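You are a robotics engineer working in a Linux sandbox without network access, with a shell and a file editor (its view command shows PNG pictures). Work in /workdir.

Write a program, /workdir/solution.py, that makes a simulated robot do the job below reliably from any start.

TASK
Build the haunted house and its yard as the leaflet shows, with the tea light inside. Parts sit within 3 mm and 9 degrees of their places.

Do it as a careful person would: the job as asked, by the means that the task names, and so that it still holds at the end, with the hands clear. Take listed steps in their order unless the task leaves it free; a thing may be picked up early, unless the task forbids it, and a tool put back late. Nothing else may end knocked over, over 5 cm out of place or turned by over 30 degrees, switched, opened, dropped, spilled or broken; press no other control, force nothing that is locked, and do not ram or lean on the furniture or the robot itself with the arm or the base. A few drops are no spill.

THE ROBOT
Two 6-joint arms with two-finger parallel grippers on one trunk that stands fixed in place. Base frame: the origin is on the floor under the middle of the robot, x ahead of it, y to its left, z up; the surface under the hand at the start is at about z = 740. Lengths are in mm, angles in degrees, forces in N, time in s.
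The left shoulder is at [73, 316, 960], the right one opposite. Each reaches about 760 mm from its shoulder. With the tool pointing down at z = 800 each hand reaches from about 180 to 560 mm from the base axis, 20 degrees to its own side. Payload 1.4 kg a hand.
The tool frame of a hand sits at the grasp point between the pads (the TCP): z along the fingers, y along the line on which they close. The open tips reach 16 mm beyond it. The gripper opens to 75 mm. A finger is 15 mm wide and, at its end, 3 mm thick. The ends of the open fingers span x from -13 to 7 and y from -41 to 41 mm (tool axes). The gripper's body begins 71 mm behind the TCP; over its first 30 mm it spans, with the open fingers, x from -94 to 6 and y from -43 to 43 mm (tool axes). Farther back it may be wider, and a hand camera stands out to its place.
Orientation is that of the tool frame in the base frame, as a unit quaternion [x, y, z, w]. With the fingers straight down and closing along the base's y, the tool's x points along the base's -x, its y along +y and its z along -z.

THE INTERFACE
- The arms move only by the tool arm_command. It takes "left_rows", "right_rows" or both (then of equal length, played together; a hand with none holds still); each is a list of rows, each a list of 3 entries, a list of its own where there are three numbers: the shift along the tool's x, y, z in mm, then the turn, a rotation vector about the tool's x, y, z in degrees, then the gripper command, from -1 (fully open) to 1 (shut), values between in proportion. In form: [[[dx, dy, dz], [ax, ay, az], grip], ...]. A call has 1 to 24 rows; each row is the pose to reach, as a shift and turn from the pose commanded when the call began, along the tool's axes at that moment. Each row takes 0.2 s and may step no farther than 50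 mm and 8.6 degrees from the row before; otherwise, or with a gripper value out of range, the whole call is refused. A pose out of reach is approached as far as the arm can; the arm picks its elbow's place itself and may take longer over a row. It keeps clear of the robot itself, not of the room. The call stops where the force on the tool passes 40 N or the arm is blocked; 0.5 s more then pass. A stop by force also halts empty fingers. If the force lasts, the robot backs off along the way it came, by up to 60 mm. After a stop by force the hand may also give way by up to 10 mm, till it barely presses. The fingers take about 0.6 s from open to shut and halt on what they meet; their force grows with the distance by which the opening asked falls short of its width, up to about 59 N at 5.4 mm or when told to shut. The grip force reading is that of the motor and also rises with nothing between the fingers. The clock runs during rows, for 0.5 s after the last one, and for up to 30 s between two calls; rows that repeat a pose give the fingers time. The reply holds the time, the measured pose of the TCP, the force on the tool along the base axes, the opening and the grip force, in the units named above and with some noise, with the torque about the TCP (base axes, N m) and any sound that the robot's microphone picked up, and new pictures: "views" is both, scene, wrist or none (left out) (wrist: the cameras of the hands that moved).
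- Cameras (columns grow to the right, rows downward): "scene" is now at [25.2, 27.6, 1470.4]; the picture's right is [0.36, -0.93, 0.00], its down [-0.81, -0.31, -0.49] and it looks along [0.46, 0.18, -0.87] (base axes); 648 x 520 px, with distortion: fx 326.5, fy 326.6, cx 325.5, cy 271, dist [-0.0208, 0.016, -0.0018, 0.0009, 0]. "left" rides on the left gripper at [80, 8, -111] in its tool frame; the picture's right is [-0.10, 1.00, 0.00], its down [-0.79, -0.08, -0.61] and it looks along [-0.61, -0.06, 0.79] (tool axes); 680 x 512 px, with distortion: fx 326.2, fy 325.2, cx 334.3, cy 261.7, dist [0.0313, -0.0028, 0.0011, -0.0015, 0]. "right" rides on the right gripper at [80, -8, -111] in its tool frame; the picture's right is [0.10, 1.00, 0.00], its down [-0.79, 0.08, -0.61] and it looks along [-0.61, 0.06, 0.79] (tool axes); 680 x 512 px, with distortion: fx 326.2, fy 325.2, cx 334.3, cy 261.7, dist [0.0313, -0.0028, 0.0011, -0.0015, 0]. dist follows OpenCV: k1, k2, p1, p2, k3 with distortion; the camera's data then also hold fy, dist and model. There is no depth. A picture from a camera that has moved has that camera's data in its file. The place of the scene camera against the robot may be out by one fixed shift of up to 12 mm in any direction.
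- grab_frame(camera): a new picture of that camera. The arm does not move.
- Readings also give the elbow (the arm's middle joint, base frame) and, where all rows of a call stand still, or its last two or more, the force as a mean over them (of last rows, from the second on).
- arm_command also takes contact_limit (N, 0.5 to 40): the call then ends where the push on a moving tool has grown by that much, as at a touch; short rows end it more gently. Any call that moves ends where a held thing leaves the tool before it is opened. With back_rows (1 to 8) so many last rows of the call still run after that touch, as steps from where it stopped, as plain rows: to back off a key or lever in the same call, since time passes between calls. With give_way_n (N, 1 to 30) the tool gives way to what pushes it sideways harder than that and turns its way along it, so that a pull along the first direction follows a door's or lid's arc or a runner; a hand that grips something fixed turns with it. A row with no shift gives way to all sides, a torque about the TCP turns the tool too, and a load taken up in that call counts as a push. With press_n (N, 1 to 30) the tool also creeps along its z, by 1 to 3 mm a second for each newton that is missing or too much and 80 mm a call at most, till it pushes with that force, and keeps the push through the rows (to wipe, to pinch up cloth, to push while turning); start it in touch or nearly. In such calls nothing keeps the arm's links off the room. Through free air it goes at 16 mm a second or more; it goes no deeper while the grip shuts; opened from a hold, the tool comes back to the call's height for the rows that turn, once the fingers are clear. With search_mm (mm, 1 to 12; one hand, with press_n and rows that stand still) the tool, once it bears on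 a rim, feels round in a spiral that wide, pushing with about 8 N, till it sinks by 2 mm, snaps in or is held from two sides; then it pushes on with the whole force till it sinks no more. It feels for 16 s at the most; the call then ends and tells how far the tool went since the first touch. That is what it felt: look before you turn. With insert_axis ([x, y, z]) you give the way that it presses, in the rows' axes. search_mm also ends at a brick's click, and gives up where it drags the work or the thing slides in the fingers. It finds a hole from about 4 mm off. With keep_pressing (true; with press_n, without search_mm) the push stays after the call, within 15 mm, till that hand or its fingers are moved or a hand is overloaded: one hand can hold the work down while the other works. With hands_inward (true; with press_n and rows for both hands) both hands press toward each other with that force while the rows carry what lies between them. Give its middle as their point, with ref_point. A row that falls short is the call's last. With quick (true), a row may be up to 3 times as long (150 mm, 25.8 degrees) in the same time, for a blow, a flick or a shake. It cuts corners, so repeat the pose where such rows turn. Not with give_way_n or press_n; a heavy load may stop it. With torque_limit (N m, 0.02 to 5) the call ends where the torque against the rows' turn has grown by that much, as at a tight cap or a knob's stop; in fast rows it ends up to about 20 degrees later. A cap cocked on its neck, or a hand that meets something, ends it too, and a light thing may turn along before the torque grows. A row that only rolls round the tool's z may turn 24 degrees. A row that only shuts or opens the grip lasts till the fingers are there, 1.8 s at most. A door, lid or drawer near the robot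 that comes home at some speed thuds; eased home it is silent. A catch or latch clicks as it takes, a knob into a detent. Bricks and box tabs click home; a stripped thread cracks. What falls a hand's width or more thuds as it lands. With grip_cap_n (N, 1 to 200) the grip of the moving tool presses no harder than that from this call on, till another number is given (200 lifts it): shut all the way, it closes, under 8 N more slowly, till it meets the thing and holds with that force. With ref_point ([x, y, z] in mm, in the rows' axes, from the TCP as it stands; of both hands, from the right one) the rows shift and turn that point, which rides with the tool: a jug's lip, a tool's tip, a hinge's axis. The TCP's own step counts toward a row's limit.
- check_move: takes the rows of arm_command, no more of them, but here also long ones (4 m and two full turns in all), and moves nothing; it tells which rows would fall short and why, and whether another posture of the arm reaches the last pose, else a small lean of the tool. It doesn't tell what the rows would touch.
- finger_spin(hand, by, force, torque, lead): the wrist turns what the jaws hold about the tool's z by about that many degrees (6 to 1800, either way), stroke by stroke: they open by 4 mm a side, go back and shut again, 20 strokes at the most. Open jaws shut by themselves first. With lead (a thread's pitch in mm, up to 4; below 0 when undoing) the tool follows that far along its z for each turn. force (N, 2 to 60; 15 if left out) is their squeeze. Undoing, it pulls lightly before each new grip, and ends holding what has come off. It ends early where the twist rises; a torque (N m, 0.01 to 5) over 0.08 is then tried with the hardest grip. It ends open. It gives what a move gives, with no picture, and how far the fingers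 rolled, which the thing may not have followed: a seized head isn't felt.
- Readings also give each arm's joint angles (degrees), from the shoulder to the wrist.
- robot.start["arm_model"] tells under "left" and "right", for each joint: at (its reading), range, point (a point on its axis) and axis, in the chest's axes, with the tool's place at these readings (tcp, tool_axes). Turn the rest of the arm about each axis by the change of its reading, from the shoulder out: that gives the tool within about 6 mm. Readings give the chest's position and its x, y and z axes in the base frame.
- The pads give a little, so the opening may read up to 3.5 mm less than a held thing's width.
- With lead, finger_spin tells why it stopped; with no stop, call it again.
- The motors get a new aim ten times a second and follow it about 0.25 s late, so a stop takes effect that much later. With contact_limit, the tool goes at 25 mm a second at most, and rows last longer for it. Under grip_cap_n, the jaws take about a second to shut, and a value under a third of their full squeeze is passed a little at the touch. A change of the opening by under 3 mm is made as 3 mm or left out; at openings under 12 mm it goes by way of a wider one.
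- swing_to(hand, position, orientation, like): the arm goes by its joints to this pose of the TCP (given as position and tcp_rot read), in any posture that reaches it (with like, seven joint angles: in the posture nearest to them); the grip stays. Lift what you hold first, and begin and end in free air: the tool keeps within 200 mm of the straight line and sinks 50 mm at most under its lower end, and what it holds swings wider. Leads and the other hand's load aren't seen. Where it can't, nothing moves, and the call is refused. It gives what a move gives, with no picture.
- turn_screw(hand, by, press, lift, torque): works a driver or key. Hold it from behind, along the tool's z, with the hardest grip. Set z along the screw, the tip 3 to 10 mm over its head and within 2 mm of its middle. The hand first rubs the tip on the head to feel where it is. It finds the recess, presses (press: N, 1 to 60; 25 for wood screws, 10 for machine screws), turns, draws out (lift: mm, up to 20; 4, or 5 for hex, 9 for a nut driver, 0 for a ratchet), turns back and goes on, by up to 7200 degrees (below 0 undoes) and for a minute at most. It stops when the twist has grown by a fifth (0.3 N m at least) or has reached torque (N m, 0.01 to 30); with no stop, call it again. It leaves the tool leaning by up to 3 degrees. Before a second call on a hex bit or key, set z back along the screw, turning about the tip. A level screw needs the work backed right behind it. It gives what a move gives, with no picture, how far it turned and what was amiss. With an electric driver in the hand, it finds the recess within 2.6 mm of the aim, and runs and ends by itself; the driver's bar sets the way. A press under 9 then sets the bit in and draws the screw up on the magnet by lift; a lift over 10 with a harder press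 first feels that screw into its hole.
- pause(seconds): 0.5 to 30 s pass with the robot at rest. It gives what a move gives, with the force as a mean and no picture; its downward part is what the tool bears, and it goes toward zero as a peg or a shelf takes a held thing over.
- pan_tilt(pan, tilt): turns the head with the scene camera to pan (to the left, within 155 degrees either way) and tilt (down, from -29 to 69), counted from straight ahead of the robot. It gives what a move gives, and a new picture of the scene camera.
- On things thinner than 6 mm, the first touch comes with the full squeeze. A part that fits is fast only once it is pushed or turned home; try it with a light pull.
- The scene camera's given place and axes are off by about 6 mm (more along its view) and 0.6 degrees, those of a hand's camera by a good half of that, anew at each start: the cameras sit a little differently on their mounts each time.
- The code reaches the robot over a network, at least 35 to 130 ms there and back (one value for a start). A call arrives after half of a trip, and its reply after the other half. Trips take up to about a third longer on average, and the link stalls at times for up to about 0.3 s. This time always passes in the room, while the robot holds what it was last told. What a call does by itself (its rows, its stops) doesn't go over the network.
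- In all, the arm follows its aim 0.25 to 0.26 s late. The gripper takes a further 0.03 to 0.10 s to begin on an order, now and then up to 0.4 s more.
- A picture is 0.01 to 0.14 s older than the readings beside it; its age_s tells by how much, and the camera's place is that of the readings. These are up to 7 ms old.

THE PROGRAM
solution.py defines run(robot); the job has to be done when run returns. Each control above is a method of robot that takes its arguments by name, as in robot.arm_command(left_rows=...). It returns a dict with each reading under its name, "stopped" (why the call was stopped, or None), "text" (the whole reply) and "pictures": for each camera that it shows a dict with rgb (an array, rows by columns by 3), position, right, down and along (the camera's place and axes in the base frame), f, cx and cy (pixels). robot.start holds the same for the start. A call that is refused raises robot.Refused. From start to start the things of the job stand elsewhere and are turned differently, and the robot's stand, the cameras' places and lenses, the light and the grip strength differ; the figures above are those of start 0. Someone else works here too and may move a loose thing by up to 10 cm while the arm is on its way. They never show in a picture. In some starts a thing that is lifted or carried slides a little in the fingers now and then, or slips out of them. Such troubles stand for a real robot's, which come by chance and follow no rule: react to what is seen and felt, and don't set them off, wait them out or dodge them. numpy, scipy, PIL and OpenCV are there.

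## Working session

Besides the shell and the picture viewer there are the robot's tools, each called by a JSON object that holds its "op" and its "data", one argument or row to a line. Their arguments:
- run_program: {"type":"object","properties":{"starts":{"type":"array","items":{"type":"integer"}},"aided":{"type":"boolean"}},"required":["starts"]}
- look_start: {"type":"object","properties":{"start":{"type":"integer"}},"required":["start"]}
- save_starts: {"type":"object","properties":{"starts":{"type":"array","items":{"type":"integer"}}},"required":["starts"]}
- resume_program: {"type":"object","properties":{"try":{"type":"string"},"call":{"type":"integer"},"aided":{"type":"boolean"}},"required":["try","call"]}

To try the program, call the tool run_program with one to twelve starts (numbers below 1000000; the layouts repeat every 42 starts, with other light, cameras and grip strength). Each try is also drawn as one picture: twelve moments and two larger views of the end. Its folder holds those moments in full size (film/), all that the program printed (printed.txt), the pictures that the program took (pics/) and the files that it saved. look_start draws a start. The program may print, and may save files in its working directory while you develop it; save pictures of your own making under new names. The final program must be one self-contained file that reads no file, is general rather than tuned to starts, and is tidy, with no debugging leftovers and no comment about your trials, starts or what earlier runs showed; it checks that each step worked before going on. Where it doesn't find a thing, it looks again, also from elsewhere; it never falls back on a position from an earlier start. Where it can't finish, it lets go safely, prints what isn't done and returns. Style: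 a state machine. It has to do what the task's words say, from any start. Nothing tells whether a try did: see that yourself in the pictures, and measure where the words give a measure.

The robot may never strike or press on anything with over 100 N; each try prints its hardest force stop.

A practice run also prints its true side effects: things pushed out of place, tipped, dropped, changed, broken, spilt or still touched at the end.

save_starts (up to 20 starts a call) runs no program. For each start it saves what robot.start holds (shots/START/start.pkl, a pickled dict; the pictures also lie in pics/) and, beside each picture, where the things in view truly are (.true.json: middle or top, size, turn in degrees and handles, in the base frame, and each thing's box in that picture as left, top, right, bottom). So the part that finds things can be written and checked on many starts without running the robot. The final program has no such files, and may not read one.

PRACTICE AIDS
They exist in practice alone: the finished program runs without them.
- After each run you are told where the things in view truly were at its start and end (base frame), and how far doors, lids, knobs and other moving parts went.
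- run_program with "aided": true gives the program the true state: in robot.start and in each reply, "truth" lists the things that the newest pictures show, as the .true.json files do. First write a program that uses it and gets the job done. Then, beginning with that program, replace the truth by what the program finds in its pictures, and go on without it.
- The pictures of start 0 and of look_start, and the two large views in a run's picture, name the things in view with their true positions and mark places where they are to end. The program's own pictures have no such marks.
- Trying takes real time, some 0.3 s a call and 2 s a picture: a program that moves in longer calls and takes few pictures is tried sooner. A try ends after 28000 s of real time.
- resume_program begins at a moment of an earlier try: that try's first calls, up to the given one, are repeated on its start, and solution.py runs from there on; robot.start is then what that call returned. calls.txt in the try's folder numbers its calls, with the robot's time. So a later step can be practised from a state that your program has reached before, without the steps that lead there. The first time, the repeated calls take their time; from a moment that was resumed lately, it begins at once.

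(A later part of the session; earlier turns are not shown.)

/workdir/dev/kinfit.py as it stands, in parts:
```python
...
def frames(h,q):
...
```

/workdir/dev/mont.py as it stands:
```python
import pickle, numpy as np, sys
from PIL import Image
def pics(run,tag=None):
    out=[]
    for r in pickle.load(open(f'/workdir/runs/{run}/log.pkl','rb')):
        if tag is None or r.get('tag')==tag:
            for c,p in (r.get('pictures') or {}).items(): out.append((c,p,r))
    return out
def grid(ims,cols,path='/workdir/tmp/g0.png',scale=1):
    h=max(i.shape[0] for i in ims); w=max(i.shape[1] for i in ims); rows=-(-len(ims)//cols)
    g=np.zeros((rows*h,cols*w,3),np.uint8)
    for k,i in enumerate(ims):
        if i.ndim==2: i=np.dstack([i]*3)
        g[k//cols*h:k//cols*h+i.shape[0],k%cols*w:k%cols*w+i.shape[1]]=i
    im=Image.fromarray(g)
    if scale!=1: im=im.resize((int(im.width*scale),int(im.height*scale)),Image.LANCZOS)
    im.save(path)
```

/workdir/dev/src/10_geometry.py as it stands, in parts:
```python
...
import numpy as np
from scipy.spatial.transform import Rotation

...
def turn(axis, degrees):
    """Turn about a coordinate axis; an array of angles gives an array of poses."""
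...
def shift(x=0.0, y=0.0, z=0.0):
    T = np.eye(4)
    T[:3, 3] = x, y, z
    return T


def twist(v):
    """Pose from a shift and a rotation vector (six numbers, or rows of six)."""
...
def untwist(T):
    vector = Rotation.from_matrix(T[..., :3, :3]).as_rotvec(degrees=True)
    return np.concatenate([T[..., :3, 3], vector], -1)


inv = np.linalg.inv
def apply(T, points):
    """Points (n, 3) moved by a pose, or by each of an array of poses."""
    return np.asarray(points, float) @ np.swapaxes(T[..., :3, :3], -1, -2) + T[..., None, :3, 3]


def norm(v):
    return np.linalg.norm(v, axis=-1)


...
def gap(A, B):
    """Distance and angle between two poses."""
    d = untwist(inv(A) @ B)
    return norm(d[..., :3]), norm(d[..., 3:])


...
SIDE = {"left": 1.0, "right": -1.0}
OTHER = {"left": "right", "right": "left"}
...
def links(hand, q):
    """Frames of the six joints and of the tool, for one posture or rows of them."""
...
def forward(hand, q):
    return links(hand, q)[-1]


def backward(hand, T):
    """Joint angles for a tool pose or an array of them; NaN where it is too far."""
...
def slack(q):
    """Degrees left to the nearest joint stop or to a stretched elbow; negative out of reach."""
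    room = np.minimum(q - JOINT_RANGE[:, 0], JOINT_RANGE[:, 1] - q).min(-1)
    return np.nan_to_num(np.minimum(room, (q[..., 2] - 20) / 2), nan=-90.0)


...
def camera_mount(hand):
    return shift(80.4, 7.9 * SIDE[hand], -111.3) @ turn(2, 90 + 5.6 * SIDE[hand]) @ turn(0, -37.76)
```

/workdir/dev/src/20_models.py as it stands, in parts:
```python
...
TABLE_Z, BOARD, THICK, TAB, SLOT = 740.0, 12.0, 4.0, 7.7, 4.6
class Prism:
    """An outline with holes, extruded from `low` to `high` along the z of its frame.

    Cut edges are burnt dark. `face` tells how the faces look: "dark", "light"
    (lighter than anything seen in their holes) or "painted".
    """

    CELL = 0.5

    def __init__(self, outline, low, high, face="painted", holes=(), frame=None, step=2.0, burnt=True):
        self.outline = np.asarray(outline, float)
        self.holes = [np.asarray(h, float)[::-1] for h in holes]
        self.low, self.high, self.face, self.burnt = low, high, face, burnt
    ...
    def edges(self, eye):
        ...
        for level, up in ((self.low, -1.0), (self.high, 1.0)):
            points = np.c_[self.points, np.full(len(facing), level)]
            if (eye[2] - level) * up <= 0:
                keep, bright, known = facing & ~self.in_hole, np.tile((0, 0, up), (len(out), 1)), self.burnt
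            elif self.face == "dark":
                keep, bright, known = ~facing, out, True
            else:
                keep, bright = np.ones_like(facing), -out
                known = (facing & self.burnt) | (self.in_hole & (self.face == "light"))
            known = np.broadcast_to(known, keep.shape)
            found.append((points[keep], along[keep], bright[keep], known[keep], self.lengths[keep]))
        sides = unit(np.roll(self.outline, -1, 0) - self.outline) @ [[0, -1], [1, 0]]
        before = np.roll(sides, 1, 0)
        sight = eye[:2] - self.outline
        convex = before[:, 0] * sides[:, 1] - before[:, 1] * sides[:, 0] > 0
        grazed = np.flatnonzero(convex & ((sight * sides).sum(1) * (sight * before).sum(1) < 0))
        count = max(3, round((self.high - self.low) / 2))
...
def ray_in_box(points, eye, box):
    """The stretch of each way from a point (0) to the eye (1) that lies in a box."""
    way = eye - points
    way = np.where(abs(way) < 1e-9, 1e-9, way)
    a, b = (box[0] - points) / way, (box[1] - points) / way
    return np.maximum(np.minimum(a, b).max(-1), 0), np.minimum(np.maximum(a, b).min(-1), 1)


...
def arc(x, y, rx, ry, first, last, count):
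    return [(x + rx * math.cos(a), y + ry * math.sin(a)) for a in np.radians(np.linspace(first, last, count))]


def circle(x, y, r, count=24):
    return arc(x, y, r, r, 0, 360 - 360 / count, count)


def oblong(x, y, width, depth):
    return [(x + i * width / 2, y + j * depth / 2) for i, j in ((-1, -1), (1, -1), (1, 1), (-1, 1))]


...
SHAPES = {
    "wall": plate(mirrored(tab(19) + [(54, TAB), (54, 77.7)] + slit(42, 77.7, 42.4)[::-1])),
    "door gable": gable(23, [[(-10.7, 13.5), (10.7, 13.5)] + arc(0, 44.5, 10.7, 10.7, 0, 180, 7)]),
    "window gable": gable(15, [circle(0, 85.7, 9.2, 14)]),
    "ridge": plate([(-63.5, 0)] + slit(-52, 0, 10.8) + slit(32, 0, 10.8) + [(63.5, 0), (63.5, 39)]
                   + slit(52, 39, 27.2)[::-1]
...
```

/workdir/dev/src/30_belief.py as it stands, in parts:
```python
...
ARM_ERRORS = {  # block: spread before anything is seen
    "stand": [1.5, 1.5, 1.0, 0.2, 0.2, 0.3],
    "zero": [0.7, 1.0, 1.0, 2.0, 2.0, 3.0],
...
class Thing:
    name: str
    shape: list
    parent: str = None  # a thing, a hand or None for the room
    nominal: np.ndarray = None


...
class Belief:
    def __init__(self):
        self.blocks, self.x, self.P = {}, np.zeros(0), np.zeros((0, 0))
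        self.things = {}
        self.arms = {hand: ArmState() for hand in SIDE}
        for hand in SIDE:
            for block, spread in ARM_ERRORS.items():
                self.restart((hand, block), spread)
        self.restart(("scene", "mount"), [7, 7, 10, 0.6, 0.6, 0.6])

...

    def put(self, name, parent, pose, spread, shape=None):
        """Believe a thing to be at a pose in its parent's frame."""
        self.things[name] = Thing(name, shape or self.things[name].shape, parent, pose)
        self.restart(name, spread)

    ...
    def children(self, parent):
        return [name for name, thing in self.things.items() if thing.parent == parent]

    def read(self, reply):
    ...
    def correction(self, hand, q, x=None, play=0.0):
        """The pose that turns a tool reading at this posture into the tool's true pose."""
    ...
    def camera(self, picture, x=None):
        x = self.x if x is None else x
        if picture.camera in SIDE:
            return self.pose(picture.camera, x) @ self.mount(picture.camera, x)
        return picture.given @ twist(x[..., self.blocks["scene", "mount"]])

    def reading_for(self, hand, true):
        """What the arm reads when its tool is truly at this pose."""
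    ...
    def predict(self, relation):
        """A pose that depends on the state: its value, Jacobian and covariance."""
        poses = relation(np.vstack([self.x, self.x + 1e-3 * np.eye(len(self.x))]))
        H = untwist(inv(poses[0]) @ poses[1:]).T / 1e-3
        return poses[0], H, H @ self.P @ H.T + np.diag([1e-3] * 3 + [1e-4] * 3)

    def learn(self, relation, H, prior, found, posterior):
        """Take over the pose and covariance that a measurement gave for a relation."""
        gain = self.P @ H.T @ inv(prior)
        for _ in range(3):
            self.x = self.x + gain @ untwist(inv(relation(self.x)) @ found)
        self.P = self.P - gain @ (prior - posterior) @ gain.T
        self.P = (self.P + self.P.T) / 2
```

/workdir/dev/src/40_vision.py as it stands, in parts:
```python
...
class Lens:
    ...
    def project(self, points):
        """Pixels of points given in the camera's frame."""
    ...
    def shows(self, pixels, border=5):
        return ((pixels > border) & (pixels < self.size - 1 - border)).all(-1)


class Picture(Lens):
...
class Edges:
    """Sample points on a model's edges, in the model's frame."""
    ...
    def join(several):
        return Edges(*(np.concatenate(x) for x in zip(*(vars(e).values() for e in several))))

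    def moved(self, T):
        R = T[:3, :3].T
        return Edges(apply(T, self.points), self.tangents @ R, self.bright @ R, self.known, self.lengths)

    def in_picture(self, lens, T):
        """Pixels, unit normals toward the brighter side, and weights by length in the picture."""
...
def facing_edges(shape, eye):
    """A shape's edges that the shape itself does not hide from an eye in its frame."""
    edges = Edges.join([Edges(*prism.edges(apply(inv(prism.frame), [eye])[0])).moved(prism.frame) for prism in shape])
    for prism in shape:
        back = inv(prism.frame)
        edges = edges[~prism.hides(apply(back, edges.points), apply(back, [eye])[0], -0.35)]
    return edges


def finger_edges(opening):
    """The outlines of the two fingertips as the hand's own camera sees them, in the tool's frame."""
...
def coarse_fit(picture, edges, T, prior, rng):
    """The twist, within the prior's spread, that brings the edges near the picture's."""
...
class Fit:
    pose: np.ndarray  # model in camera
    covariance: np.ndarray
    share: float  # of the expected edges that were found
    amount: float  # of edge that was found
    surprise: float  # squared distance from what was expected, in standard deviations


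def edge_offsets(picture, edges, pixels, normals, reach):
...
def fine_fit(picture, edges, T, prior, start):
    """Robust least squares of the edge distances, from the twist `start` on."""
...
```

View /workdir/tmp/g0.png

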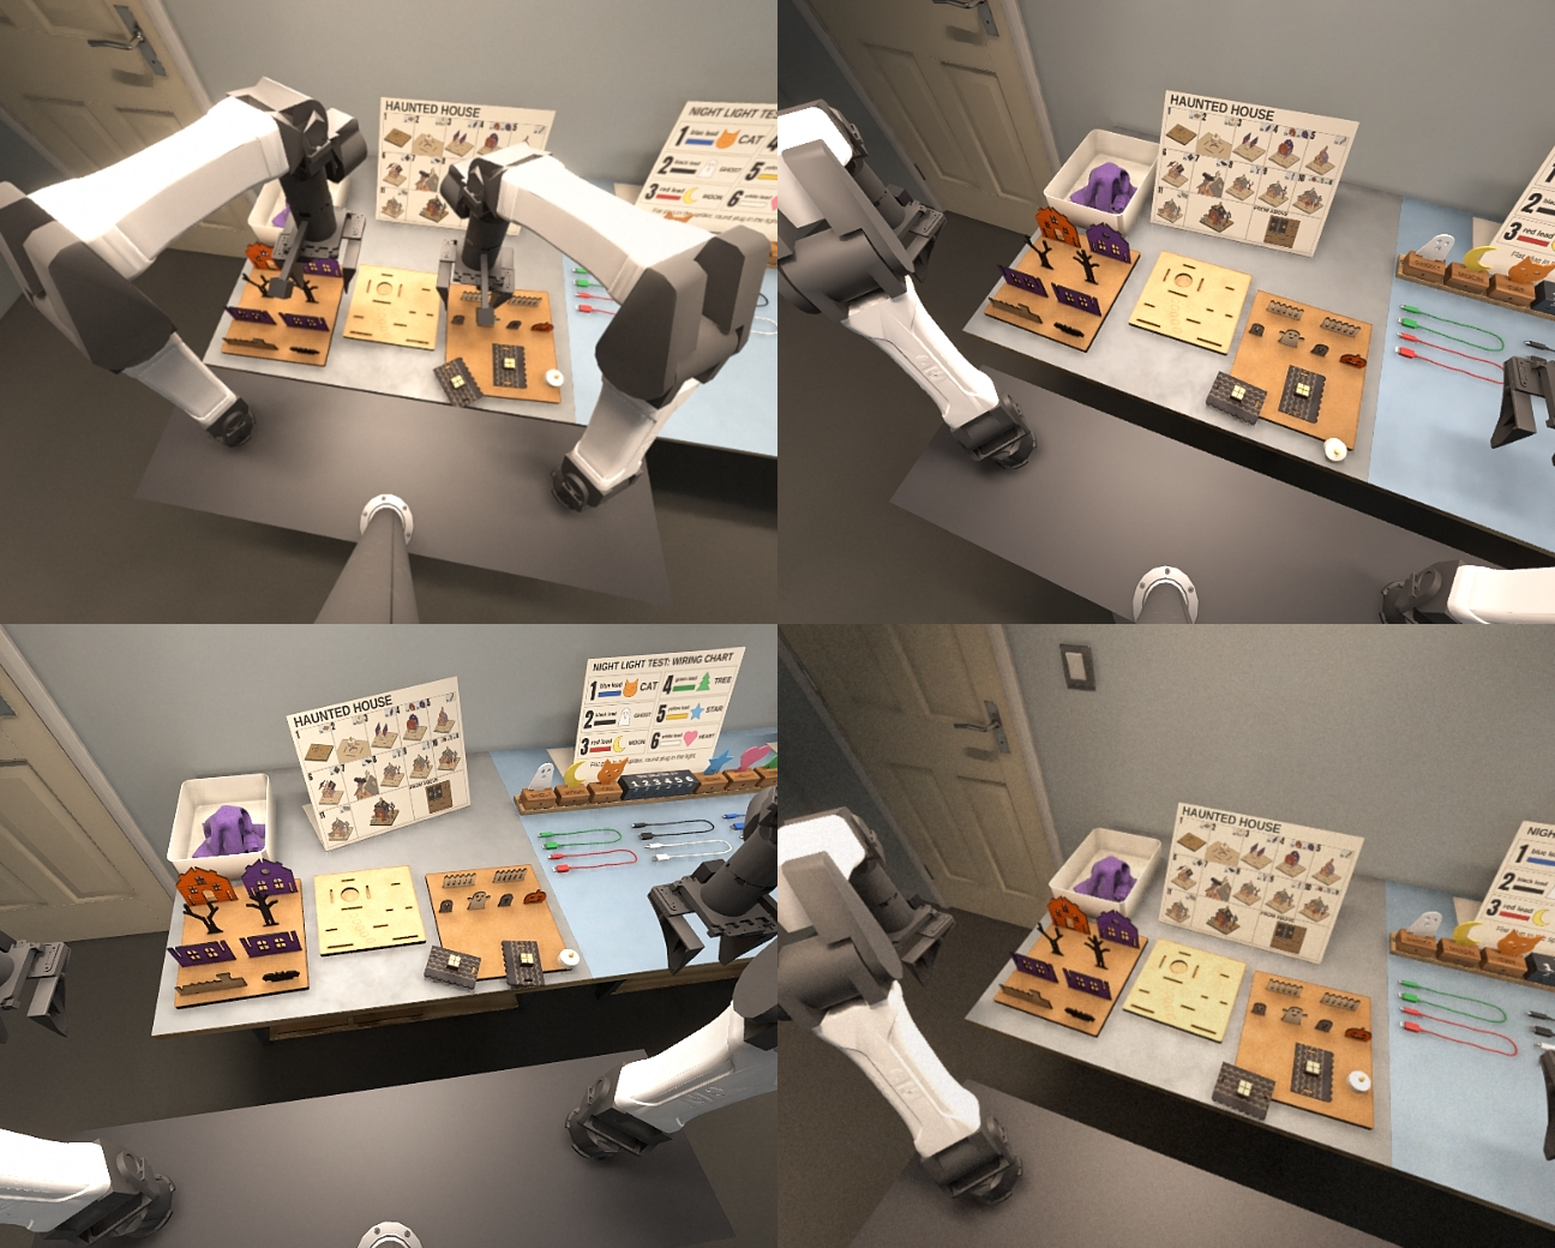

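```bash
cd /workdir/dev; cat > m6.py <<'EOF'
from load import *
import pickle
def ray(pic,u,v):
    K=np.array([[pic.focal[0],0,pic.centre[0]],[0,pic.focal[1],pic.centre[1]],[0,0,1]])
    p=cv2.undistortPoints(np.array([[[u,v]]],float),K,pic.dist)[0,0]
    return np.r_[p,1]
def at(C,pic,u,v,z):
    d=C[:3,:3]@ray(pic,u,v); return C[:3,3]+d*(z-C[2,3])/d[2]
s=pickle.load(open(f'../shots/4/start.pkl','rb')); p4=Picture('scene',s['pictures']['scene'])
s=pickle.load(open(f'../shots/0/start.pkl','rb')); p0=Picture('scene',s['pictures']['scene'])
O=pickle.load(open('posed.pkl','rb'))
t,p,c,C,T,tr=O['008_start4'][22]; pw=Picture(c,p)
print(C[:3,3])
for z in (860,880,893,900,920):
    print(z,at(p4.given,p4,135/1.2,496/1.2,z),at(p4.given,p4,350/1.2,380/1.2,z),at(p4.given,p4,575/1.2,424/1.2,z),at(p4.given,p4,385/1.2,517/1.2,z),
      at(p0.given,p0,(1100-777)/1.2,406/1.2,z),at(p0.given,p0,(891-777)/1.2,500/1.2,z),at(C,pw,10,134,z),at(C,pw,670,212,z))
EOF
python m6.py
```

```text
[ 119.45 -116.53  893.75]
860 [-75.5  437.08 860.  ] [184.45 119.74 860.  ] [ 170.16 -312.53  860.  ] [-34.98  11.46 860.  ] [167.67 199.24 860.  ] [-68.11 418.8  860.  ] [ 163.22 -169.7   860.  ] [159.91 -66.46 860.  ]
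880 [-72.27 423.11 880.  ] [179.15 116.18 880.  ] [ 165.32 -301.89  880.  ] [-33.08  11.46 880.  ] [163.   193.61 880.  ] [-65.05 405.98 880.  ] [ 137.28 -138.19  880.  ] [135.93 -96.13 880.  ]
893 [-70.17 414.02 893.  ] [175.7  113.87 893.  ] [ 162.18 -294.98  893.  ] [-31.84  11.46 893.  ] [159.97 189.96 893.  ] [-63.06 397.65 893.  ] [ 120.42 -117.71  893.  ] [ 120.34 -115.42  893.  ]
900 [-69.04 409.13 900.  ] [173.84 112.63 900.  ] [ 160.49 -291.25  900.  ] [-31.18  11.47 900.  ] [158.34 187.99 900.  ] [-61.99 393.16 900.  ] [ 111.34 -106.68  900.  ] [ 111.95 -125.8   900.  ]
920 [-65.81 395.16 920.  ] [168.54 109.07 920.  ] [ 155.65 -280.61  920.  ] [-29.28  11.47 920.  ] [153.67 182.36 920.  ] [-58.93 380.34 920.  ] [ 85.39 -75.17 920.  ] [  87.97 -155.47  920.  ]
```

```bash
cd /workdir/dev; cat > m7.py <<'EOF'
from load import *
import pickle
def rd(r,h):
    T=shift(*r[h+'_position']); T[:3,:3]=Rotation.from_quat(r[h+'_tcp_rot']).as_matrix(); return T
L=[r for r in pickle.load(open('../runs/009_start6/log.pkl','rb')) if r['tag']=='step']
q0=backward('left',L[0]['cmd']['left'])
print(q0, list(L[0].keys()))
for r in L:
    qc=backward('left',r['cmd']['left']); q=backward('left',rd(r,'left'))
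    print(qc-q0,q-q0,qc-q,r['left_contact_force'])
print(L[3]['text'])
EOF
python m7.py
```

```text
[ 31.61  47.35  74.11  58.54  90.   -28.39] ['stopped', 'text', 't', 'left_position', 'left_tcp_rot', 'left_contact_force', 'left_mean force', 'left_moment', 'left_grip_width', 'left_gripper_force', 'left_joint angles', 'left_elbow', 'right_position', 'right_tcp_rot', 'right_contact_force', 'right_mean force', 'right_moment', 'right_grip_width', 'right_gripper_force', 'right_joint angles', 'right_elbow', "left joints allow a turn about the tool's z of", 'chest position', 'chest axes', 'head pan, tilt', 'truth', 'pictures', 'cmd', 'tag', 'hand']
[0. 0. 0. 0. 0. 0.] [-0.07 -0.8   0.56  0.01 -0.11  0.5 ] [ 0.07  0.8  -0.56 -0.01  0.11 -0.5 ] [-2.7, 0.7, 0.3]
[-0.07  0.2  -0.37  0.16  0.   -0.07] [-0.09 -0.28 -0.14  0.18 -0.11  0.47] [ 0.03  0.48 -0.23 -0.02  0.11 -0.54] [-3.2, 0.7, 0.3]
[-0.13  0.41 -0.74  0.33  0.   -0.13] [-0.13  0.02 -0.54  0.28 -0.11  0.38] [-0.    0.39 -0.2   0.05  0.11 -0.51] [-2.4, 1.4, -0.4]
[-0.2   0.61 -1.11  0.5   0.   -0.2 ] [-0.2   0.02 -0.64  0.38 -0.11  0.31] [ 0.    0.59 -0.47  0.12  0.11 -0.51] [-2.0, 1.3, -0.1]
[-0.26  0.82 -1.48  0.67  0.   -0.26] [-0.2   0.43 -1.35  0.58  0.01  0.31] [-0.06  0.39 -0.13  0.08 -0.01 -0.57] [-5.4, 2.8, 0.1]
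[-0.33  1.03 -1.86  0.83  0.   -0.33] [-0.31  0.75 -1.76  0.78 -0.11  0.1 ] [-0.01  0.28 -0.1   0.06  0.11 -0.42] [-8.6, 4.7, 0.1]
[-0.39  1.24 -2.24  1.01  0.   -0.39] [-0.29  0.88 -1.9   0.67 -0.11  0.12] [-0.1   0.35 -0.34  0.33  0.11 -0.51] [-2.6, 1.3, -0.4]
[-0.33  1.03 -1.86  0.83  0.   -0.33] [-0.27  0.88 -1.92  0.69 -0.11  0.14] [-0.06  0.14  0.06  0.14  0.11 -0.47] [-1.9, 0.7, -1.2]
[-0.26  0.82 -1.48  0.67  0.   -0.26] [-0.23  0.87 -2.    0.78 -0.11  0.18] [-0.03 -0.05  0.51 -0.11  0.11 -0.45] [-0.4, -0.5, 0.0]
[-0.2   0.61 -1.11  0.5   0.   -0.2 ] [-0.25  0.8  -1.4   0.59 -0.11  0.  ] [ 0.05 -0.19  0.29 -0.09  0.11 -0.2 ] [4.4, -3.5, -0.1]
[-0.13  0.41 -0.74  0.33  0.   -0.13] [-0.16  0.76 -1.02  0.48 -0.12 -0.17] [ 0.03 -0.35  0.28 -0.15  0.12  0.03] [3.3, -3.0, -0.6]
[-0.07  0.2  -0.37  0.16  0.   -0.07] [-0.17  0.84 -0.99  0.6  -0.13 -0.18] [ 0.11 -0.64  0.62 -0.44  0.13  0.11] [3.1, -1.4, -0.7]
[ 0.  0.  0.  0.  0. -0.] [-0.11  0.5  -0.3   0.25 -0.13 -0.21] [ 0.11 -0.5   0.3  -0.25  0.13  0.21] [3.6, -1.8, -0.1]
[-0.11 -0.12  0.22 -0.1   0.   -0.11] [-0.16  0.5  -0.27  0.23 -0.13 -0.16] [ 0.05 -0.63  0.5  -0.33  0.13  0.05] [3.1, -1.8, 0.1]
[-0.22 -0.25  0.45 -0.2   0.   -0.22] [-0.21  0.15  0.32 -0.02 -0.13 -0.21] [-0.   -0.39  0.12 -0.18  0.13 -0.  ] [7.1, -3.8, -0.5]
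[-0.32 -0.37  0.67 -0.3   0.   -0.32] [-0.24  0.13  0.59 -0.27 -0.12 -0.4 ] [-0.08 -0.5   0.08 -0.03  0.12  0.08] [3.7, -2.0, -1.1]
[-0.43 -0.49  0.89 -0.4   0.   -0.43] [-0.34 -0.09  0.8  -0.26 -0.12 -0.45] [-0.09 -0.4   0.09 -0.14  0.12  0.01] [2.5, -0.8, 1.0]
[-0.54 -0.61  1.11 -0.49  0.   -0.54] [-0.44 -0.11  0.76 -0.2  -0.12 -0.54] [-0.1  -0.51  0.35 -0.3   0.12 -0.  ] [2.0, -1.7, -0.4]
[-0.65 -0.74  1.33 -0.59  0.   -0.65] [-0.47 -0.31  1.13 -0.36 -0.12 -0.57] [-0.18 -0.42  0.2  -0.23  0.12 -0.08] [2.9, -2.1, 0.6]
[-0.54 -0.61  1.11 -0.49  0.   -0.54] [-0.5  -0.32  1.18 -0.4  -0.01 -0.6 ] [-0.04 -0.3  -0.07 -0.09  0.01  0.06] [1.1, -0.5, -0.7]
[-0.43 -0.49  0.89 -0.4   0.   -0.43] [-0.5  -0.33  1.17 -0.38 -0.01 -0.6 ] [ 0.07 -0.17 -0.28 -0.01  0.01  0.17] [0.8, -1.9, 0.0]
[-0.32 -0.37  0.67 -0.3   0.   -0.32] [-0.41 -0.32  1.15 -0.38 -0.01 -0.57] [ 0.08 -0.05 -0.48  0.08  0.01  0.24] [0.4, 0.1, -0.3]
[-0.22 -0.25  0.45 -0.2   0.   -0.22] [-0.33 -0.34  0.97 -0.4  -0.12 -0.58] [ 0.11  0.09 -0.52  0.2   0.12  0.37] [-1.1, 1.0, 0.1]
[-0.11 -0.12  0.22 -0.1   0.   -0.11] [-0.22 -0.37  0.82 -0.46 -0.11 -0.47] [ 0.11  0.24 -0.6   0.36  0.11  0.37] [-1.6, 1.2, 0.2]
[ 0.  0.  0.  0.  0. -0.] [-0.19 -0.27  0.5  -0.24 -0.11 -0.45] [ 0.19  0.27 -0.5   0.24  0.11  0.45] [-2.9, 2.8, -0.6]
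[ 0.   -0.08 -0.1   0.18  0.   -0.  ] [-0.19 -0.26  0.11  0.03 -0.11 -0.45] [ 0.19  0.19 -0.21  0.14  0.11  0.45] [3.9, -2.1, -1.1]
[ 0.   -0.15 -0.2   0.36  0.   -0.  ] [-0.14 -0.19 -0.01  0.19 -0.11 -0.39] [ 0.14  0.04 -0.2   0.16  0.11  0.39] [-6.2, 4.9, -0.8]
[ 0.   -0.22 -0.31  0.53  0.   -0.  ] [-0.14 -0.25 -0.09  0.33 -0.11 -0.39] [ 0.14  0.02 -0.22  0.2   0.11  0.39] [2.5, -0.8, -0.5]
[ 0.   -0.3  -0.41  0.71  0.   -0.  ] [-0.12 -0.25 -0.09  0.45 -0.12 -0.37] [ 0.12 -0.05 -0.32  0.26  0.12  0.37] [-1.0, 1.1, -0.8]
[ 0.   -0.37 -0.52  0.89  0.   -0.  ] [-0.16 -0.24 -0.19  0.65 -0.12 -0.42] [ 0.16 -0.13 -0.33  0.24  0.12  0.42] [-1.8, 0.4, -0.6]
[ 0.   -0.44 -0.63  1.07  0.   -0.  ] [-0.12 -0.37 -0.09  0.69 -0.12 -0.38] [ 0.12 -0.07 -0.54  0.38  0.12  0.38] [-6.1, 4.2, -0.6]
[ 0.   -0.37 -0.52  0.89  0.   -0.  ] [-0.15 -0.2  -0.42  0.85 -0.12 -0.31] [ 0.15 -0.17 -0.1   0.05  0.12  0.31] [1.0, 0.4, -0.4]
[ 0.   -0.3  -0.41  0.71  0.   -0.  ] [-0.17 -0.18 -0.41  0.82 -0.12 -0.33] [ 0.17 -0.12 -0.   -0.1   0.12  0.33] [-4.4, 2.1, -0.4]
[ 0.   -0.22 -0.31  0.53  0.   -0.  ] [-0.16 -0.1  -0.51  0.83 -0.12 -0.32] [ 0.16 -0.12  0.2  -0.3   0.12  0.32] [-5.1, 3.0, 0.3]
[ 0.   -0.15 -0.2   0.36  0.   -0.  ] [-0.15 -0.15 -0.53  0.79 -0.12 -0.31] [ 0.15  0.    0.32 -0.44  0.12  0.31] [0.9, -0.5, 0.5]
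[ 0.   -0.08 -0.1   0.18  0.   -0.  ] [-0.15 -0.15 -0.53  0.79 -0.12 -0.31] [ 0.15  0.08  0.43 -0.61  0.12  0.31] [0.8, 0.4, 0.3]
[ 0.  0.  0.  0.  0. -0.] [-0.08 -0.25 -0.12  0.14 -0.11 -0.33] [ 0.08  0.25  0.12 -0.14  0.11  0.33] [1.3, 0.8, 1.0]
t: 9.2
left_position: [426.9, 99.9, 824.3]
left_tcp_rot: [0.496, 0.868, -0.001, 0.002]
left_contact_force: [-2.0, 1.3, -0.1]
left_moment: [-0.02, -0.02, 0.05]
left_grip_width: 75.0
left_gripper_force: 0.0
left_joint angles: [31.4, 47.3, 0.0, 73.7, 58.8, 89.9, -28.1]
left_elbow: [243.1, 188.9, 1139.2]
right_position: [299.8, -297.1, 950.2]
right_tcp_rot: [0.0, 0.996, -0.001, 0.086]
right_contact_force: [0.2, 0.6, -0.6]
right_moment: [0.0, 0.01, -0.03]
right_grip_width: 75.0
right_gripper_force: 0.0
right_joint angles: [0.8, -6.2, 0.0, 116.3, 60.0, 90.3, 0.8]
right_elbow: [51.1, -299.9, 1222.0]
left joints allow a turn about the tool's z of: [90.0, -150.0]
chest position: [-0.1, -0.1, 960.2]
chest axes: [[1.0, 0.0, 0.0], [0.0, 1.0, 0.0], [0.0, 0.0, 1.0]]
head pan, tilt: [10.5, 62.7]
```

```bash
cd /workdir/dev; python - <<'EOF'
import re
s=open('src/10_geometry.py').read()
s=s.replace("from scipy.spatial.transform import Rotation","from scipy.spatial import ConvexHull\nfrom scipy.spatial.transform import Rotation")
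open('src/10_geometry.py','w').write(s)
EOF
cat > src/25_bodies.py <<'EOF'

ROOF_SLOPE, DORMER = 41.63, 16.0
SHAPES["roof board"] = [  # x down the slope from the slots' middle, z up from the underside
    Prism([(-32.1, -52)] + [p for y in np.arange(-45.5, 46, 13) for p in arc(36.9, y, 6.5, 6.5, -90, 60, 6)]
          + [(36.9, 52), (-32.1, 52)], 0, THICK, "dark", [oblong(0, y, 15.6, SLOT) for y in (-42, 42)]),
    Prism(oblong(1, 0, 26, 24), THICK, THICK + DORMER, "hidden"),
    Prism(oblong(1, 0, 23, 21), THICK + DORMER, THICK + DORMER + 0.1, "lit")]
SHAPES["tea light"] = [Prism(circle(0, 0, 19, 32), 0, 17, "lit", burnt=False),
                       Prism(circle(0, 0, 4, 10), 17, 37, "hidden")]
SHAPES["rack"] = [Prism(oblong(0, 0, 260, 290), -BOARD, 0, step=6)]


# --------------------------------------------------------------------------
# The room that the robot takes up
# --------------------------------------------------------------------------


class Hull:
    """A convex solid, given by its corners."""

    def __init__(self, corners, spacing):
        self.corners = np.array(corners, float)
        hull = ConvexHull(self.corners)
        self.planes = np.unique(hull.equations.round(4), axis=0)
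        dense = []
        for a, b, c in self.corners[hull.simplices]:
            n = int(max(norm(b - a), norm(c - a), norm(c - b)) * 3 / spacing) + 1
            dense += [a + (b - a) * i / n + (c - a) * j / n for i in range(n + 1) for j in range(n + 1 - i)]
        dense = np.array(dense)
        skin, far = list(self.corners), norm(dense[:, None] - self.corners).min(1)
        while far.max() > 0.7 * spacing:
            skin.append(dense[far.argmax()])
            far = np.minimum(far, norm(dense - skin[-1]))
        self.skin = np.array(skin)

    def distance(self, points):
        return (points @ self.planes[:, :3].T + self.planes[:, 3]).max(-1)

    def hides(self, points, eye, margin):
        here = points @ self.planes[:, :3].T + self.planes[:, 3] - margin
        there = self.planes[:, :3] @ eye + self.planes[:, 3] - margin
        cut = here / np.where(here == there, 1e-9, here - there)
        first = np.where(here > 0, np.where(there > 0, 2, cut), 0).max(1)
        return first < np.where((here <= 0) & (there > 0), cut, 1).min(1)


def block(x, y, z):
    return [(i, j, k) for i in x for j in y for k in z]


FINGER_CUTS = [block((-5, 6.5), (0, 2.5), (15.5,)), block((-22, 6.5), (0, 6), (-9,)),
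               block((-58, 6.5), (0, 23), (-52,)), block((-94, 6.5), (0, 29), (-71,))]
FINGER = [Hull(a + b, spacing) for a, b, spacing in zip(FINGER_CUTS, FINGER_CUTS[1:], (5, 9, 13))]
HOUSING = [Hull(block((-94, 6), (-46, 46), (-101, -66)), 14),
           Hull([(x, y, z) for x, y in circle(-44, 0, 36, 8) for z in (-175, -101)], 20)]
CAMERA_BOX = block((-22, 22), (-22, 22), (-24, 2))
CAMERA = {hand: [Hull(apply(camera_mount(hand), CAMERA_BOX), 12),
                 Hull(block((-10,), (-12, 12), (-150, -120)) + list(apply(camera_mount(hand), block((-12, 12), (-12, 12), (-24,)))), 16)]
          for hand in SIDE}


def hand_solids(hand, opening):
    """The hand's solids, each with its frame in the tool's."""
    jaws = [np.diag([1.0, side, 1, 1]) @ shift(y=opening / 2) for side in (1, -1)]
    return [(hull, jaw) for jaw in jaws for hull in FINGER] + [(hull, np.eye(4)) for hull in HOUSING + CAMERA[hand]]


def hand_skin(hand, opening):
    return np.concatenate([apply(frame, hull.skin) for hull, frame in hand_solids(hand, opening)])


ARM_BALLS = ([(1, (0, 0, z), 42) for z in (0, 55, 110, 165, 215)] + [(2, (0, 0, 0), 55), (2, (-55, 0, 15), 55)]
             + [(2, (-60, 0, z), 42) for z in (70, 115, 160, 200)] + [(3, (0, 0, 0), 48), (3, (0, 0, 36), 48), (4, (0, 0, 0), 42)])
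ARM_RADII = np.array([radius for _, _, radius in ARM_BALLS], float)


def arm_balls(frames):
    return np.stack([apply(frames[link], [point])[..., 0, :] for link, point, _ in ARM_BALLS], -2)
EOF
python - <<'EOF'
s=open('/workdir/dev/src/20_models.py').read()
s=s.replace('''    Cut edges are burnt dark. `face` tells how the faces look: "dark", "light"
    (lighter than anything seen in their holes) or "painted".''','''    Cut edges are burnt dark. `face` tells how the faces look: "dark", "light" (lighter than
    anything seen in their holes), "lit" (lighter than all around), "painted" or "hidden".''')
s=s.replace('''known = (facing & self.burnt) | (self.in_hole & (self.face == "light"))''','''known = (facing & self.burnt) | (self.in_hole & (self.face == "light")) | (self.face == "lit")''')
open('/workdir/dev/src/20_models.py','w').write(s)
s=open('/workdir/dev/src/40_vision.py').read()
s=s.replace('''.moved(prism.frame) for prism in shape])''','''.moved(prism.frame)
                        for prism in shape if prism.face != "hidden"])''')
open('/workdir/dev/src/40_vision.py','w').write(s)
EOF
cat > m8.py <<'EOF'
from load import *
import time
print(len(hand_skin('left',10)))
L=pickle.load(open('../runs/007_start4/log.pkl','rb'))
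print([(i,r['tag'],list(r.get('pictures') or {})) for i,r in enumerate(L) if r.get('pictures')])
EOF
time python m8.py
```

```text
846
[(3, 'over door gable', ['left']), (5, 'open door gable', ['left']), (6, 'shut door gable', ['left']), (8, 'up door gable', ['left']), (10, 'show door gable', ['right']), (11, 'show door gable', ['right']), (15, 'back door gable', ['left']), (18, 'over window gable', ['left']), (20, 'open window gable', ['left']), (21, 'shut window gable', ['left']), (23, 'up window gable', ['left']), (25, 'show window gable', ['right']), (26, 'show window gable', ['right']), (30, 'back window gable', ['left']), (33, 'over forked tree', ['left']), (35, 'open forked tree', ['left']), (36, 'shut forked tree', ['left']), (38, 'up forked tree', ['left']), (40, 'show forked tree', ['right']), (41, 'show forked tree', ['right']), (45, 'back forked tree', ['left']), (48, 'over tall tree', ['left']), (50, 'open tall tree', ['left']), (51, 'shut tall tree', ['left']), (53, 'up tall tree', ['left']), (55, 'show tall tree', ['right']), (56, 'show tall tree', ['right']), (60, 'back tall tree', ['left']), (63, 'over side wall', ['left']), (65, 'open side wall', ['left']), (66, 'shut side wall', ['left']), (68, 'up side wall', ['left']), (70, 'show side wall', ['right']), (71, 'show side wall', ['right']), (75, 'back side wall', ['left']), (78, 'over chimney ridge', ['left']), (80, 'open chimney ridge', ['left']), (81, 'shut chimney ridge', ['left']), (83, 'up chimney ridge', ['left']), (85, 'show chimney ridge', ['right']), (86, 'show chimney ridge', ['right']), (90, 'back chimney ridge', ['left']), (93, 'over bat cutout', ['left']), (95, 'open bat cutout', ['left']), (96, 'shut bat cutout', ['left']), (98, 'up bat cutout', ['left']), (100, 'show bat cutout', ['right']),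 (101, 'show bat cutout', ['right']), (105, 'back bat cutout', ['left']), (110, 'over picket fence', ['right']), (112, 'open picket fence', ['right']), (113, 'shut picket fence', ['right']), (115, 'up picket fence', ['right']), (117, 'show picket fence', ['left']), (118, 'show picket fence', ['left']), (122, 'back picket fence', ['right']), (125, 'over gravestone cutout', ['right']), (127, 'open gravestone cutout', ['right']), (128, 'shut gravestone cutout', ['right']), (130, 'up gravestone cutout', ['right']), (132, 'show gravestone cutout', ['left']), (133, 'show gravestone cutout', ['left']), (137, 'back gravestone cutout', ['right']), (140, 'over ghost cutout', ['right']), (142, 'open ghost cutout', ['right']), (143, 'shut ghost cutout', ['right']), (145, 'up ghost cutout', ['right']), (147, 'show ghost cutout', ['left']), (148, 'show ghost cutout', ['left']), (152, 'back ghost cutout', ['right']), (155, 'over yard pumpkin', ['right']), (157, 'open yard pumpkin', ['right']), (158, 'shut yard pumpkin', ['right']), (160, 'up yard pumpkin', ['right']), (162, 'show yard pumpkin', ['left']), (163, 'show yard pumpkin', ['left']), (167, 'back yard pumpkin', ['right'])]
real	0m1.729s
user	0m1.130s
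sys	0m0.248s
```

```bash
cd /workdir/dev; python - <<'EOF'
s=open('src/30_belief.py').read()
s=s.replace('''    name: str
    shape: list
    parent: str = None  # a thing, a hand or None for the room
    nominal: np.ndarray = None
''','''    kind: str
    parent: str  # a thing, a hand or None for the room
    nominal: np.ndarray
''')
s=s.replace('''    def put(self, name, parent, pose, spread, shape=None):''','''    def put(self, name, parent, pose, spread):''')
s=s.replace('''Thing(name, shape or self.things[name].shape, parent, pose)''','''Thing(kind_of(name), parent, pose)''')
s=s.replace('"stand": [1.5, 1.5, 1.0, 0.2, 0.2, 0.3]','"stand": [2.5, 2.5, 1.5, 0.2, 0.2, 0.3]')
open('src/30_belief.py','w').write(s)
s=open('src/25_bodies.py').read()
s=s.replace('''SHAPES["rack"] = [Prism(oblong(0, 0, 260, 290), -BOARD, 0, step=6)]
''','''SHAPES["rack"] = [Prism(oblong(0, 0, 260, 290), -BOARD, 0, step=6)]


def kind_of(name):
    return next(kind for kind in SHAPES if kind in name)


def skin_of(kind):
    """Points on a piece's edges."""
    return np.concatenate([apply(prism.frame, np.c_[rim, np.full(len(rim), level)])
                           for prism in SHAPES[kind] for level in (prism.low, prism.high)
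                           for rim in (prism.outline, prism.points[~prism.in_hole][::2])])


SKINS = {kind: skin_of(kind) for kind in SHAPES}
''')
open('src/25_bodies.py','w').write(s)
EOF
cat > src/35_room.py <<'EOF'
# --------------------------------------------------------------------------
# The room at one moment: what is in the way of a hand or of a camera
# --------------------------------------------------------------------------

FAR = 30.0  # clearances are not told apart beyond this
ROBOT_BOXES = np.array([[(-90, -450, 780), (185, 450, 860)], [(-70, -30, 860), (10, 50, 1600)]], float)
HOME = np.array([-8, -5, 100, 62, 90, -8.0])


def box_distance(points, box):
    beyond = np.maximum(box[0] - points, points - box[1])
    return norm(np.maximum(beyond, 0)) + np.minimum(beyond.max(-1), 0)


class Room:
    def __init__(self, belief):
        self.belief = belief
        self.poses = {name: belief.pose(name) for name in belief.things}
        self.tools = {hand: belief.pose(hand) for hand in SIDE}
        self.postures = {hand: arm.joints for hand, arm in belief.arms.items()}
        self.openings = {hand: arm.opening for hand, arm in belief.arms.items()}
        self.loads = {hand: belief.children(hand) for hand in SIDE}
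        self.keep_out = list(belief.keep_out)

    def suppose(self, hand, tool, opening=None):
        """Imagine a hand, with its load, at another pose."""
        for name in self.loads[hand]:
            self.poses[name] = tool @ inv(self.tools[hand]) @ self.poses[name]
        self.tools[hand], self.postures[hand] = tool, backward(hand, tool)
        self.openings[hand] = self.openings[hand] if opening is None else opening
        return self

    def solids(self, skip=()):
        return [(name, prism, pose @ prism.frame) for name, pose in self.poses.items() if name not in skip
                for prism in SHAPES[kind_of(name)]]

    def distances(self, points, skip=()):
        """Distance of each point (n, 3) to the things and to the table."""
        least = np.minimum(points[:, 2] - TABLE_Z, FAR)
        for _, prism, frame in self.solids(skip):
            corners = apply(frame, block(*prism.box.T))
            low, high = corners.min(0) - FAR, corners.max(0) + FAR
            near = np.flatnonzero(points[:, 2] < high[2])
            near = near[((points[near] > low) & (points[near] < high)).all(1)]
            least[near] = np.minimum(least[near], prism.distance(apply(inv(frame), points[near])))
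        return least

    def clearance(self, hand, tools, opening=None, skip=(), alone=False):
        """Least room round an arm, its hand and its load, for each of an array of tool poses."""
        opening = self.openings[hand] if opening is None else opening
        skin = np.concatenate([hand_skin(hand, opening)] + [
            apply(inv(self.tools[hand]) @ self.poses[name], SKINS[kind_of(name)]) for name in self.loads[hand]])
        skip = [*skip, *self.loads[hand], *(self.loads[OTHER[hand]] if alone else ())]
        points = apply(tools, skin)
        least = self.distances(points.reshape(-1, 3), skip).reshape(points.shape[:2]).min(1)
        few = points[:, ::3]
        balls = arm_balls(links(hand, np.nan_to_num(backward(hand, tools))))
        boxes = [(np.eye(4), box) for box in ROBOT_BOXES] + self.keep_out
        for frame, box in boxes:
            least = np.minimum(least, box_distance(apply(inv(frame), few), box).min(1))
        for frame, box in boxes + [(frame, prism.box) for _, prism, frame in self.solids(skip)]:
            least = np.minimum(least, (box_distance(apply(inv(frame), balls[:, 2:]), box) - ARM_RADII[2:]).min(1))
        own = norm(few[:, :, None] - balls[:, None, :10]) - ARM_RADII[:10] + 10
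        least = np.minimum(least, own.min((1, 2)))
        return least if alone else np.minimum(least, self._from_other_arm(hand, few, balls))

    def _from_other_arm(self, hand, points, balls):
        other = OTHER[hand]
        theirs = arm_balls(links(other, self.postures[other]))
        apart = norm(balls[:, :, None] - theirs) - ARM_RADII[:, None] - ARM_RADII
        least = np.minimum(apart.min((1, 2)), (norm(points[:, :, None] - theirs) - ARM_RADII).min((1, 2)))
        for hull, frame in hand_solids(other, self.openings[other]):
            back = inv(self.tools[other] @ frame)
            least = np.minimum(least, hull.distance(apply(back, points)).min(1))
            least = np.minimum(least, (hull.distance(apply(back, balls)) - ARM_RADII).min(1))
        return least - 10

    def hidden(self, points, eye, camera, skip=(), snug=()):
        """Which points an eye does not see. Things in `snug` may touch the points."""
        hidden = np.zeros(len(points), bool)
        for name, prism, frame in self.solids(skip):
            back = inv(frame)
            hidden |= prism.hides(apply(back, points), apply(back, [eye])[0], -0.35 if name in snug else 1.0)
        for box in ROBOT_BOXES[:1]:
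            hidden |= np.less(*ray_in_box(points, eye, box))
        for hand in SIDE:
            for hull, frame in hand_solids(hand, self.openings[hand])[:-2 if hand == camera else None]:
                back = inv(self.tools[hand] @ frame)
                hidden |= hull.hides(apply(back, points), apply(back, [eye])[0], 1.0 if hand == camera else 2.5)
            balls = arm_balls(links(hand, self.postures[hand])) - eye
            ways = points - eye
            along = np.clip(ways @ balls.T / (ways**2).sum(1)[:, None], 0, 1)
            hidden |= (norm(along[..., None] * ways[:, None] - balls) < ARM_RADII).any(1)
        return hidden

    def edges_seen(self, name, view, camera, lens):
        """The edges of a thing that a camera at the pose `view` shows."""
        pose = self.poses[name]
        edges = facing_edges(SHAPES[kind_of(name)], (inv(pose) @ view)[:3, 3])
        points = apply(inv(view) @ pose, edges.points)
        edges = edges[lens.shows(lens.project(points)) & (points[:, 2] > 30)]
        snug = [self.belief.things[name].parent]
        return edges[~self.hidden(apply(pose, edges.points), view[:3, 3], camera, [name], snug)]

    def route(self, hand, goal, rng, margin=14.0):
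        """Postures that lead to the goal with room to spare, or None."""
        ends = np.array([self.postures[hand], goal])
        tools = forward(hand, ends)
        lean = self.belief.correction(hand, ends[0])
        at_ends = self.clearance(hand, lean @ tools)

        def free(a, b):
            count = int(way_length(hand, a, b) / 14) + 2
            way = forward(hand, a + np.linspace(0, 1, count)[:, None] * (b - a))
            need = np.minimum(margin, np.min([at_ends[i] - 2 + 0.15 * gap(tools[i], way)[0] for i in (0, 1)], 0))
            return all((self.clearance(hand, lean @ way[k::3]) >= need[k::3]).all() for k in range(min(3, count)))

        nodes = [*ends, HOME]
        for q, tool in zip(ends, tools):
            nodes += [q - (0, lift, 0, 0, 0, 0) for lift in (7, 18, 35)]
            nodes += [backward(hand, T) for T in (shift(z=40) @ tool, shift(z=100) @ tool, tool @ shift(z=-50))]
        known = {}
        for _ in range(4):
            nodes = nodes[:2] + [q for q in nodes[2:] if slack(q) > 2]
            way = lazy_search(np.array(nodes), free, known)
            if way is not None:
                return [nodes[i] for i in way[1:]]
            more = ends[rng.integers(0, 2, 40)] + rng.normal(0, 18, (40, 6)) - (0, 15, 0, 0, 0, 0)
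            more = more[slack(more) > 2]
            nodes += list(more[self.clearance(hand, lean @ forward(hand, more)) > margin][:8])
        return None


def way_length(hand, a, b):
    """About how far the hand's farthest point goes between two postures."""
    distances, angles = gap(*(lambda way: (way[:-1], way[1:]))(forward(hand, a + np.linspace(0, 1, 5)[:, None] * (b - a))))
    return distances.sum() + 1.5 * angles.sum()


def lazy_search(nodes, free, known, most=40):
    """Shortest way from node 0 to node 1; only the links that it would use are checked."""
    lengths = norm((nodes[:, None] - nodes) * (1, 1, 1, 0.6, 0.6, 0.4)) + 5
    for _ in range(most):
        for (i, j), is_free in known.items():
            lengths[i, j] = lengths[j, i] = lengths[i, j] if is_free else np.inf
        costs, before = dijkstra(lengths, indices=0, return_predecessors=True)
        if np.isinf(costs[1]):
            return None
        way = [1]
        while way[0] != 0:
            way.insert(0, before[way[0]])
        for link in (tuple(sorted(pair)) for pair in zip(way, way[1:])):
            if link not in known:
                known[link] = free(nodes[link[0]], nodes[link[1]])
            if not known[link]:
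                break
        else:
            return way
    return None
EOF
sed -i 's/^from scipy.spatial import ConvexHull/from scipy.sparse.csgraph import dijkstra\nfrom scipy.spatial import ConvexHull/' src/10_geometry.py
sed -i 's/        self.things = {}/        self.things, self.keep_out = {}, []/' src/30_belief.py
python - <<'EOF'
from load import *
print(forward('left',HOME), forward('left',np.array([-30,-15,100,70,90,-30.])))
EOF
```

```text
[[  -0.92   -0.01    0.39  356.17]
 [   0.01    1.      0.05  347.82]
 [  -0.39    0.05   -0.92 1023.25]
 [   0.      0.      0.      1.  ]] [[  -0.93   -0.04    0.37  271.9 ]
 [   0.04    0.98    0.21  447.8 ]
 [  -0.37    0.21   -0.91 1062.29]
 [   0.      0.      0.      1.  ]]
```

```bash
cd /workdir/dev; cat > src/50_moving.py <<'EOF'
# --------------------------------------------------------------------------
# Moving the arms
# --------------------------------------------------------------------------

STICTION = np.array([0.09, 0.42, 0.22, 0.2, 0.1, 0.3])  # how far each joint trails its command while it moves


class Trouble(Exception):
    """A step did not go as it should."""


def between(A, B, step=40.0, turn_step=7.0):
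    """Poses on the straight way from A to B, without A."""
    d = untwist(inv(A) @ B)
    count = max(1, math.ceil(norm(d[:3]) / step), math.ceil(norm(d[3:]) / turn_step))
    return list(A @ twist(np.arange(1, count + 1)[:, None] / count * d))


class Arms:
    def __init__(self, robot, belief, rng):
        self.robot, self.belief, self.rng = robot, belief, rng
        belief.read(robot.start)
        self.aims = {hand: arm.reading for hand, arm in belief.arms.items()}
        self.grips = {hand: -1.0 for hand in SIDE}

    def play(self, hand, aims, **options):
        """Lead a hand through poses given as the arm reads them; ends early at a stop."""
        for first in range(0, len(aims), 24):
            some = aims[first:first + 24]
            steps = untwist(inv(self.aims[hand]) @ np.array(some))
            rows = [[list(map(float, step[:3])), list(map(float, step[3:])), self.grips[hand]] for step in steps]
            reply = self.robot.arm_command(**{hand + "_rows": rows}, **options)
            self.belief.read(reply)
            cut_short = reply["stopped"] or any("reach" in key for key in reply)
            self.aims[hand] = self.belief.arms[hand].reading if cut_short else some[-1]
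            if cut_short:
                print("  the", hand, "arm stopped:", reply["stopped"] or [reply[key] for key in reply if "reach" in key])
                break
        reply["cut short"] = bool(cut_short)
        return reply

    def jaws(self, hand, opening, **options):
        self.grips[hand] = 1 - 2 * opening / FULL_OPENING
        return self.play(hand, [self.aims[hand]] * 2, **options)

    def travel(self, hand, goal, step=45.0):
        """Go round all obstacles to a true tool pose."""
        posture = backward(hand, self.belief.reading_for(hand, goal))
        if slack(posture) < 0:
            raise Trouble("out of reach")
        self.travel_to_posture(hand, posture, step)

    def travel_to_posture(self, hand, posture, step=45.0):
        route = Room(self.belief).route(hand, posture, self.rng)
        if route is None:
            raise Trouble("no free way for the " + hand + " arm")
        aims, last = [self.aims[hand]], np.nan_to_num(backward(hand, self.aims[hand]))
        for q in route:
            fine = forward(hand, last + np.linspace(0, 1, 41)[:, None] * (q - last))
            distances, angles = gap(fine[:-1], fine[1:])
            along = np.r_[0, np.cumsum(np.maximum(distances / step, angles / 7.5))]
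            parts = np.interp(np.linspace(0, along[-1], math.ceil(along[-1]) + 2)[1:], along, np.linspace(0, 1, 41))
            aims += list(forward(hand, last + parts[:, None] * (q - last)))
            aims.append(aims[-1])
            last = q
        if self.play(hand, aims[1:])["cut short"]:
            raise Trouble("the " + hand + " arm was stopped on its way")

    def lead(self, hand, goal):
        """The command that brings the tool to a true pose in spite of the joints' friction."""
        wanted = backward(hand, self.belief.reading_for(hand, goal))
        if slack(wanted) < -1:
            raise Trouble("out of reach")
        missing = wanted - backward(hand, self.belief.arms[hand].reading)
        return forward(hand, wanted + STICTION * np.clip(missing / 0.08, -1, 1))

    def slide(self, hand, goal, step=15.0, **options):
        """Go straight to a true tool pose."""
        return self.play(hand, between(self.aims[hand], self.lead(hand, goal), step, 3.0), **options)
EOF
cat > src/45_eyes.py <<'EOF'


class Eyes:
    def __init__(self, robot, belief, rng):
        self.robot, self.belief, self.rng = robot, belief, rng
        self.lenses = {camera: Lens(data) for camera, data in robot.start["pictures"].items()}

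    def take(self, camera):
        return Picture(camera, self.robot.grab_frame(camera=camera)["pictures"][camera])

    def match(self, picture, edges, relation, least_share, floor=None):
        """Fit edges to a picture and, if they are found there, learn from it. None if they are not in view."""
        T, H, prior = self.belief.predict(relation)
        if len(edges) < 12 or edges.in_picture(picture, T)[2].sum() < 10:
            return None
        fit = fine_fit(picture, edges, T, prior, coarse_fit(picture, edges, T, prior, self.rng))
        fit.found = fit.share > least_share and fit.surprise < 60
        if fit.found:
            if floor is not None:
                gained = inv(fit.covariance) - inv(prior)
                fit.covariance = inv(inv(prior) + gained @ inv(np.eye(6) + np.diag(np.square(floor)) @ gained))
            self.belief.learn(relation, H, prior, fit.pose, fit.covariance)
        return fit

    def fingers(self, picture):
        hand = picture.camera
        return self.match(picture, finger_edges(self.belief.arms[hand].opening),
                          lambda x: inv(self.belief.mount(hand, x)), 0.5)

    def thing(self, picture, name, with_children=False, least_share=0.5):
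        belief, room = self.belief, Room(self.belief)
        view = belief.camera(picture)
        names = [name] + (belief.children(name) if with_children else [])
        edges = Edges.join([room.edges_seen(part, view, picture.camera, picture).moved(
            inv(room.poses[name]) @ room.poses[part]) for part in names])
        return self.match(picture, edges, lambda x: inv(belief.camera(picture, x)) @ belief.pose(name, x),
                          least_share, [0.4] * 3 + [0.15] * 3 if len(names) > 1 else None)

    def viewpoints(self, hand, target, distances, count=5000, elevations=(12, 90)):
        """Reachable tool poses from which the hand's camera has a point in its clear field."""
        rng, mount = self.rng, camera_mount(hand)
        rise = np.degrees(np.arcsin(rng.uniform(*np.sin(np.radians(elevations)), count)))
        views = (shift(*target) @ turn(2, rng.uniform(0, 360, count)) @ turn(0, 90 + rise)
                 @ twist(np.outer(-rng.uniform(*distances, count), np.eye(6)[2]))
                 @ turn(2, rng.uniform(0, 360, count)) @ turn(0, -rng.uniform(8, 20, count)))
        tools = views @ inv(mount)
        postures = backward(hand, tools)
        good = slack(postures) > 7
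        return tools[good], views[good], postures[good]
EOF
python - <<'EOF'
s=open('src/40_vision.py').read()
s=s.replace("    surprise: float  # squared distance from what was expected, in standard deviations\n","    surprise: float  # squared distance from what was expected, in standard deviations\n    found: bool = False\n")
open('src/40_vision.py','w').write(s)
from load import *
B=Belief(); E=Eyes.__new__(Eyes); E.rng=np.random.default_rng(0)
t,v,q=E.viewpoints('left',(400,50,760),(200,200)); print(len(t)); print(apply(inv(v[:4]),[(400,50,760)])[:,0], v[:4,:3,3])
EOF
```

```text
1320
[[  0.   -57.6  191.53]
 [ -0.   -60.02 190.78]
 [ -0.   -43.48 195.22]
 [  0.   -44.12 195.07]] [[345.74  98.92 946.18]
 [336.82  45.88 949.71]
 [453.05 139.46 930.83]
 [441.36 -32.55 937.41]]
```

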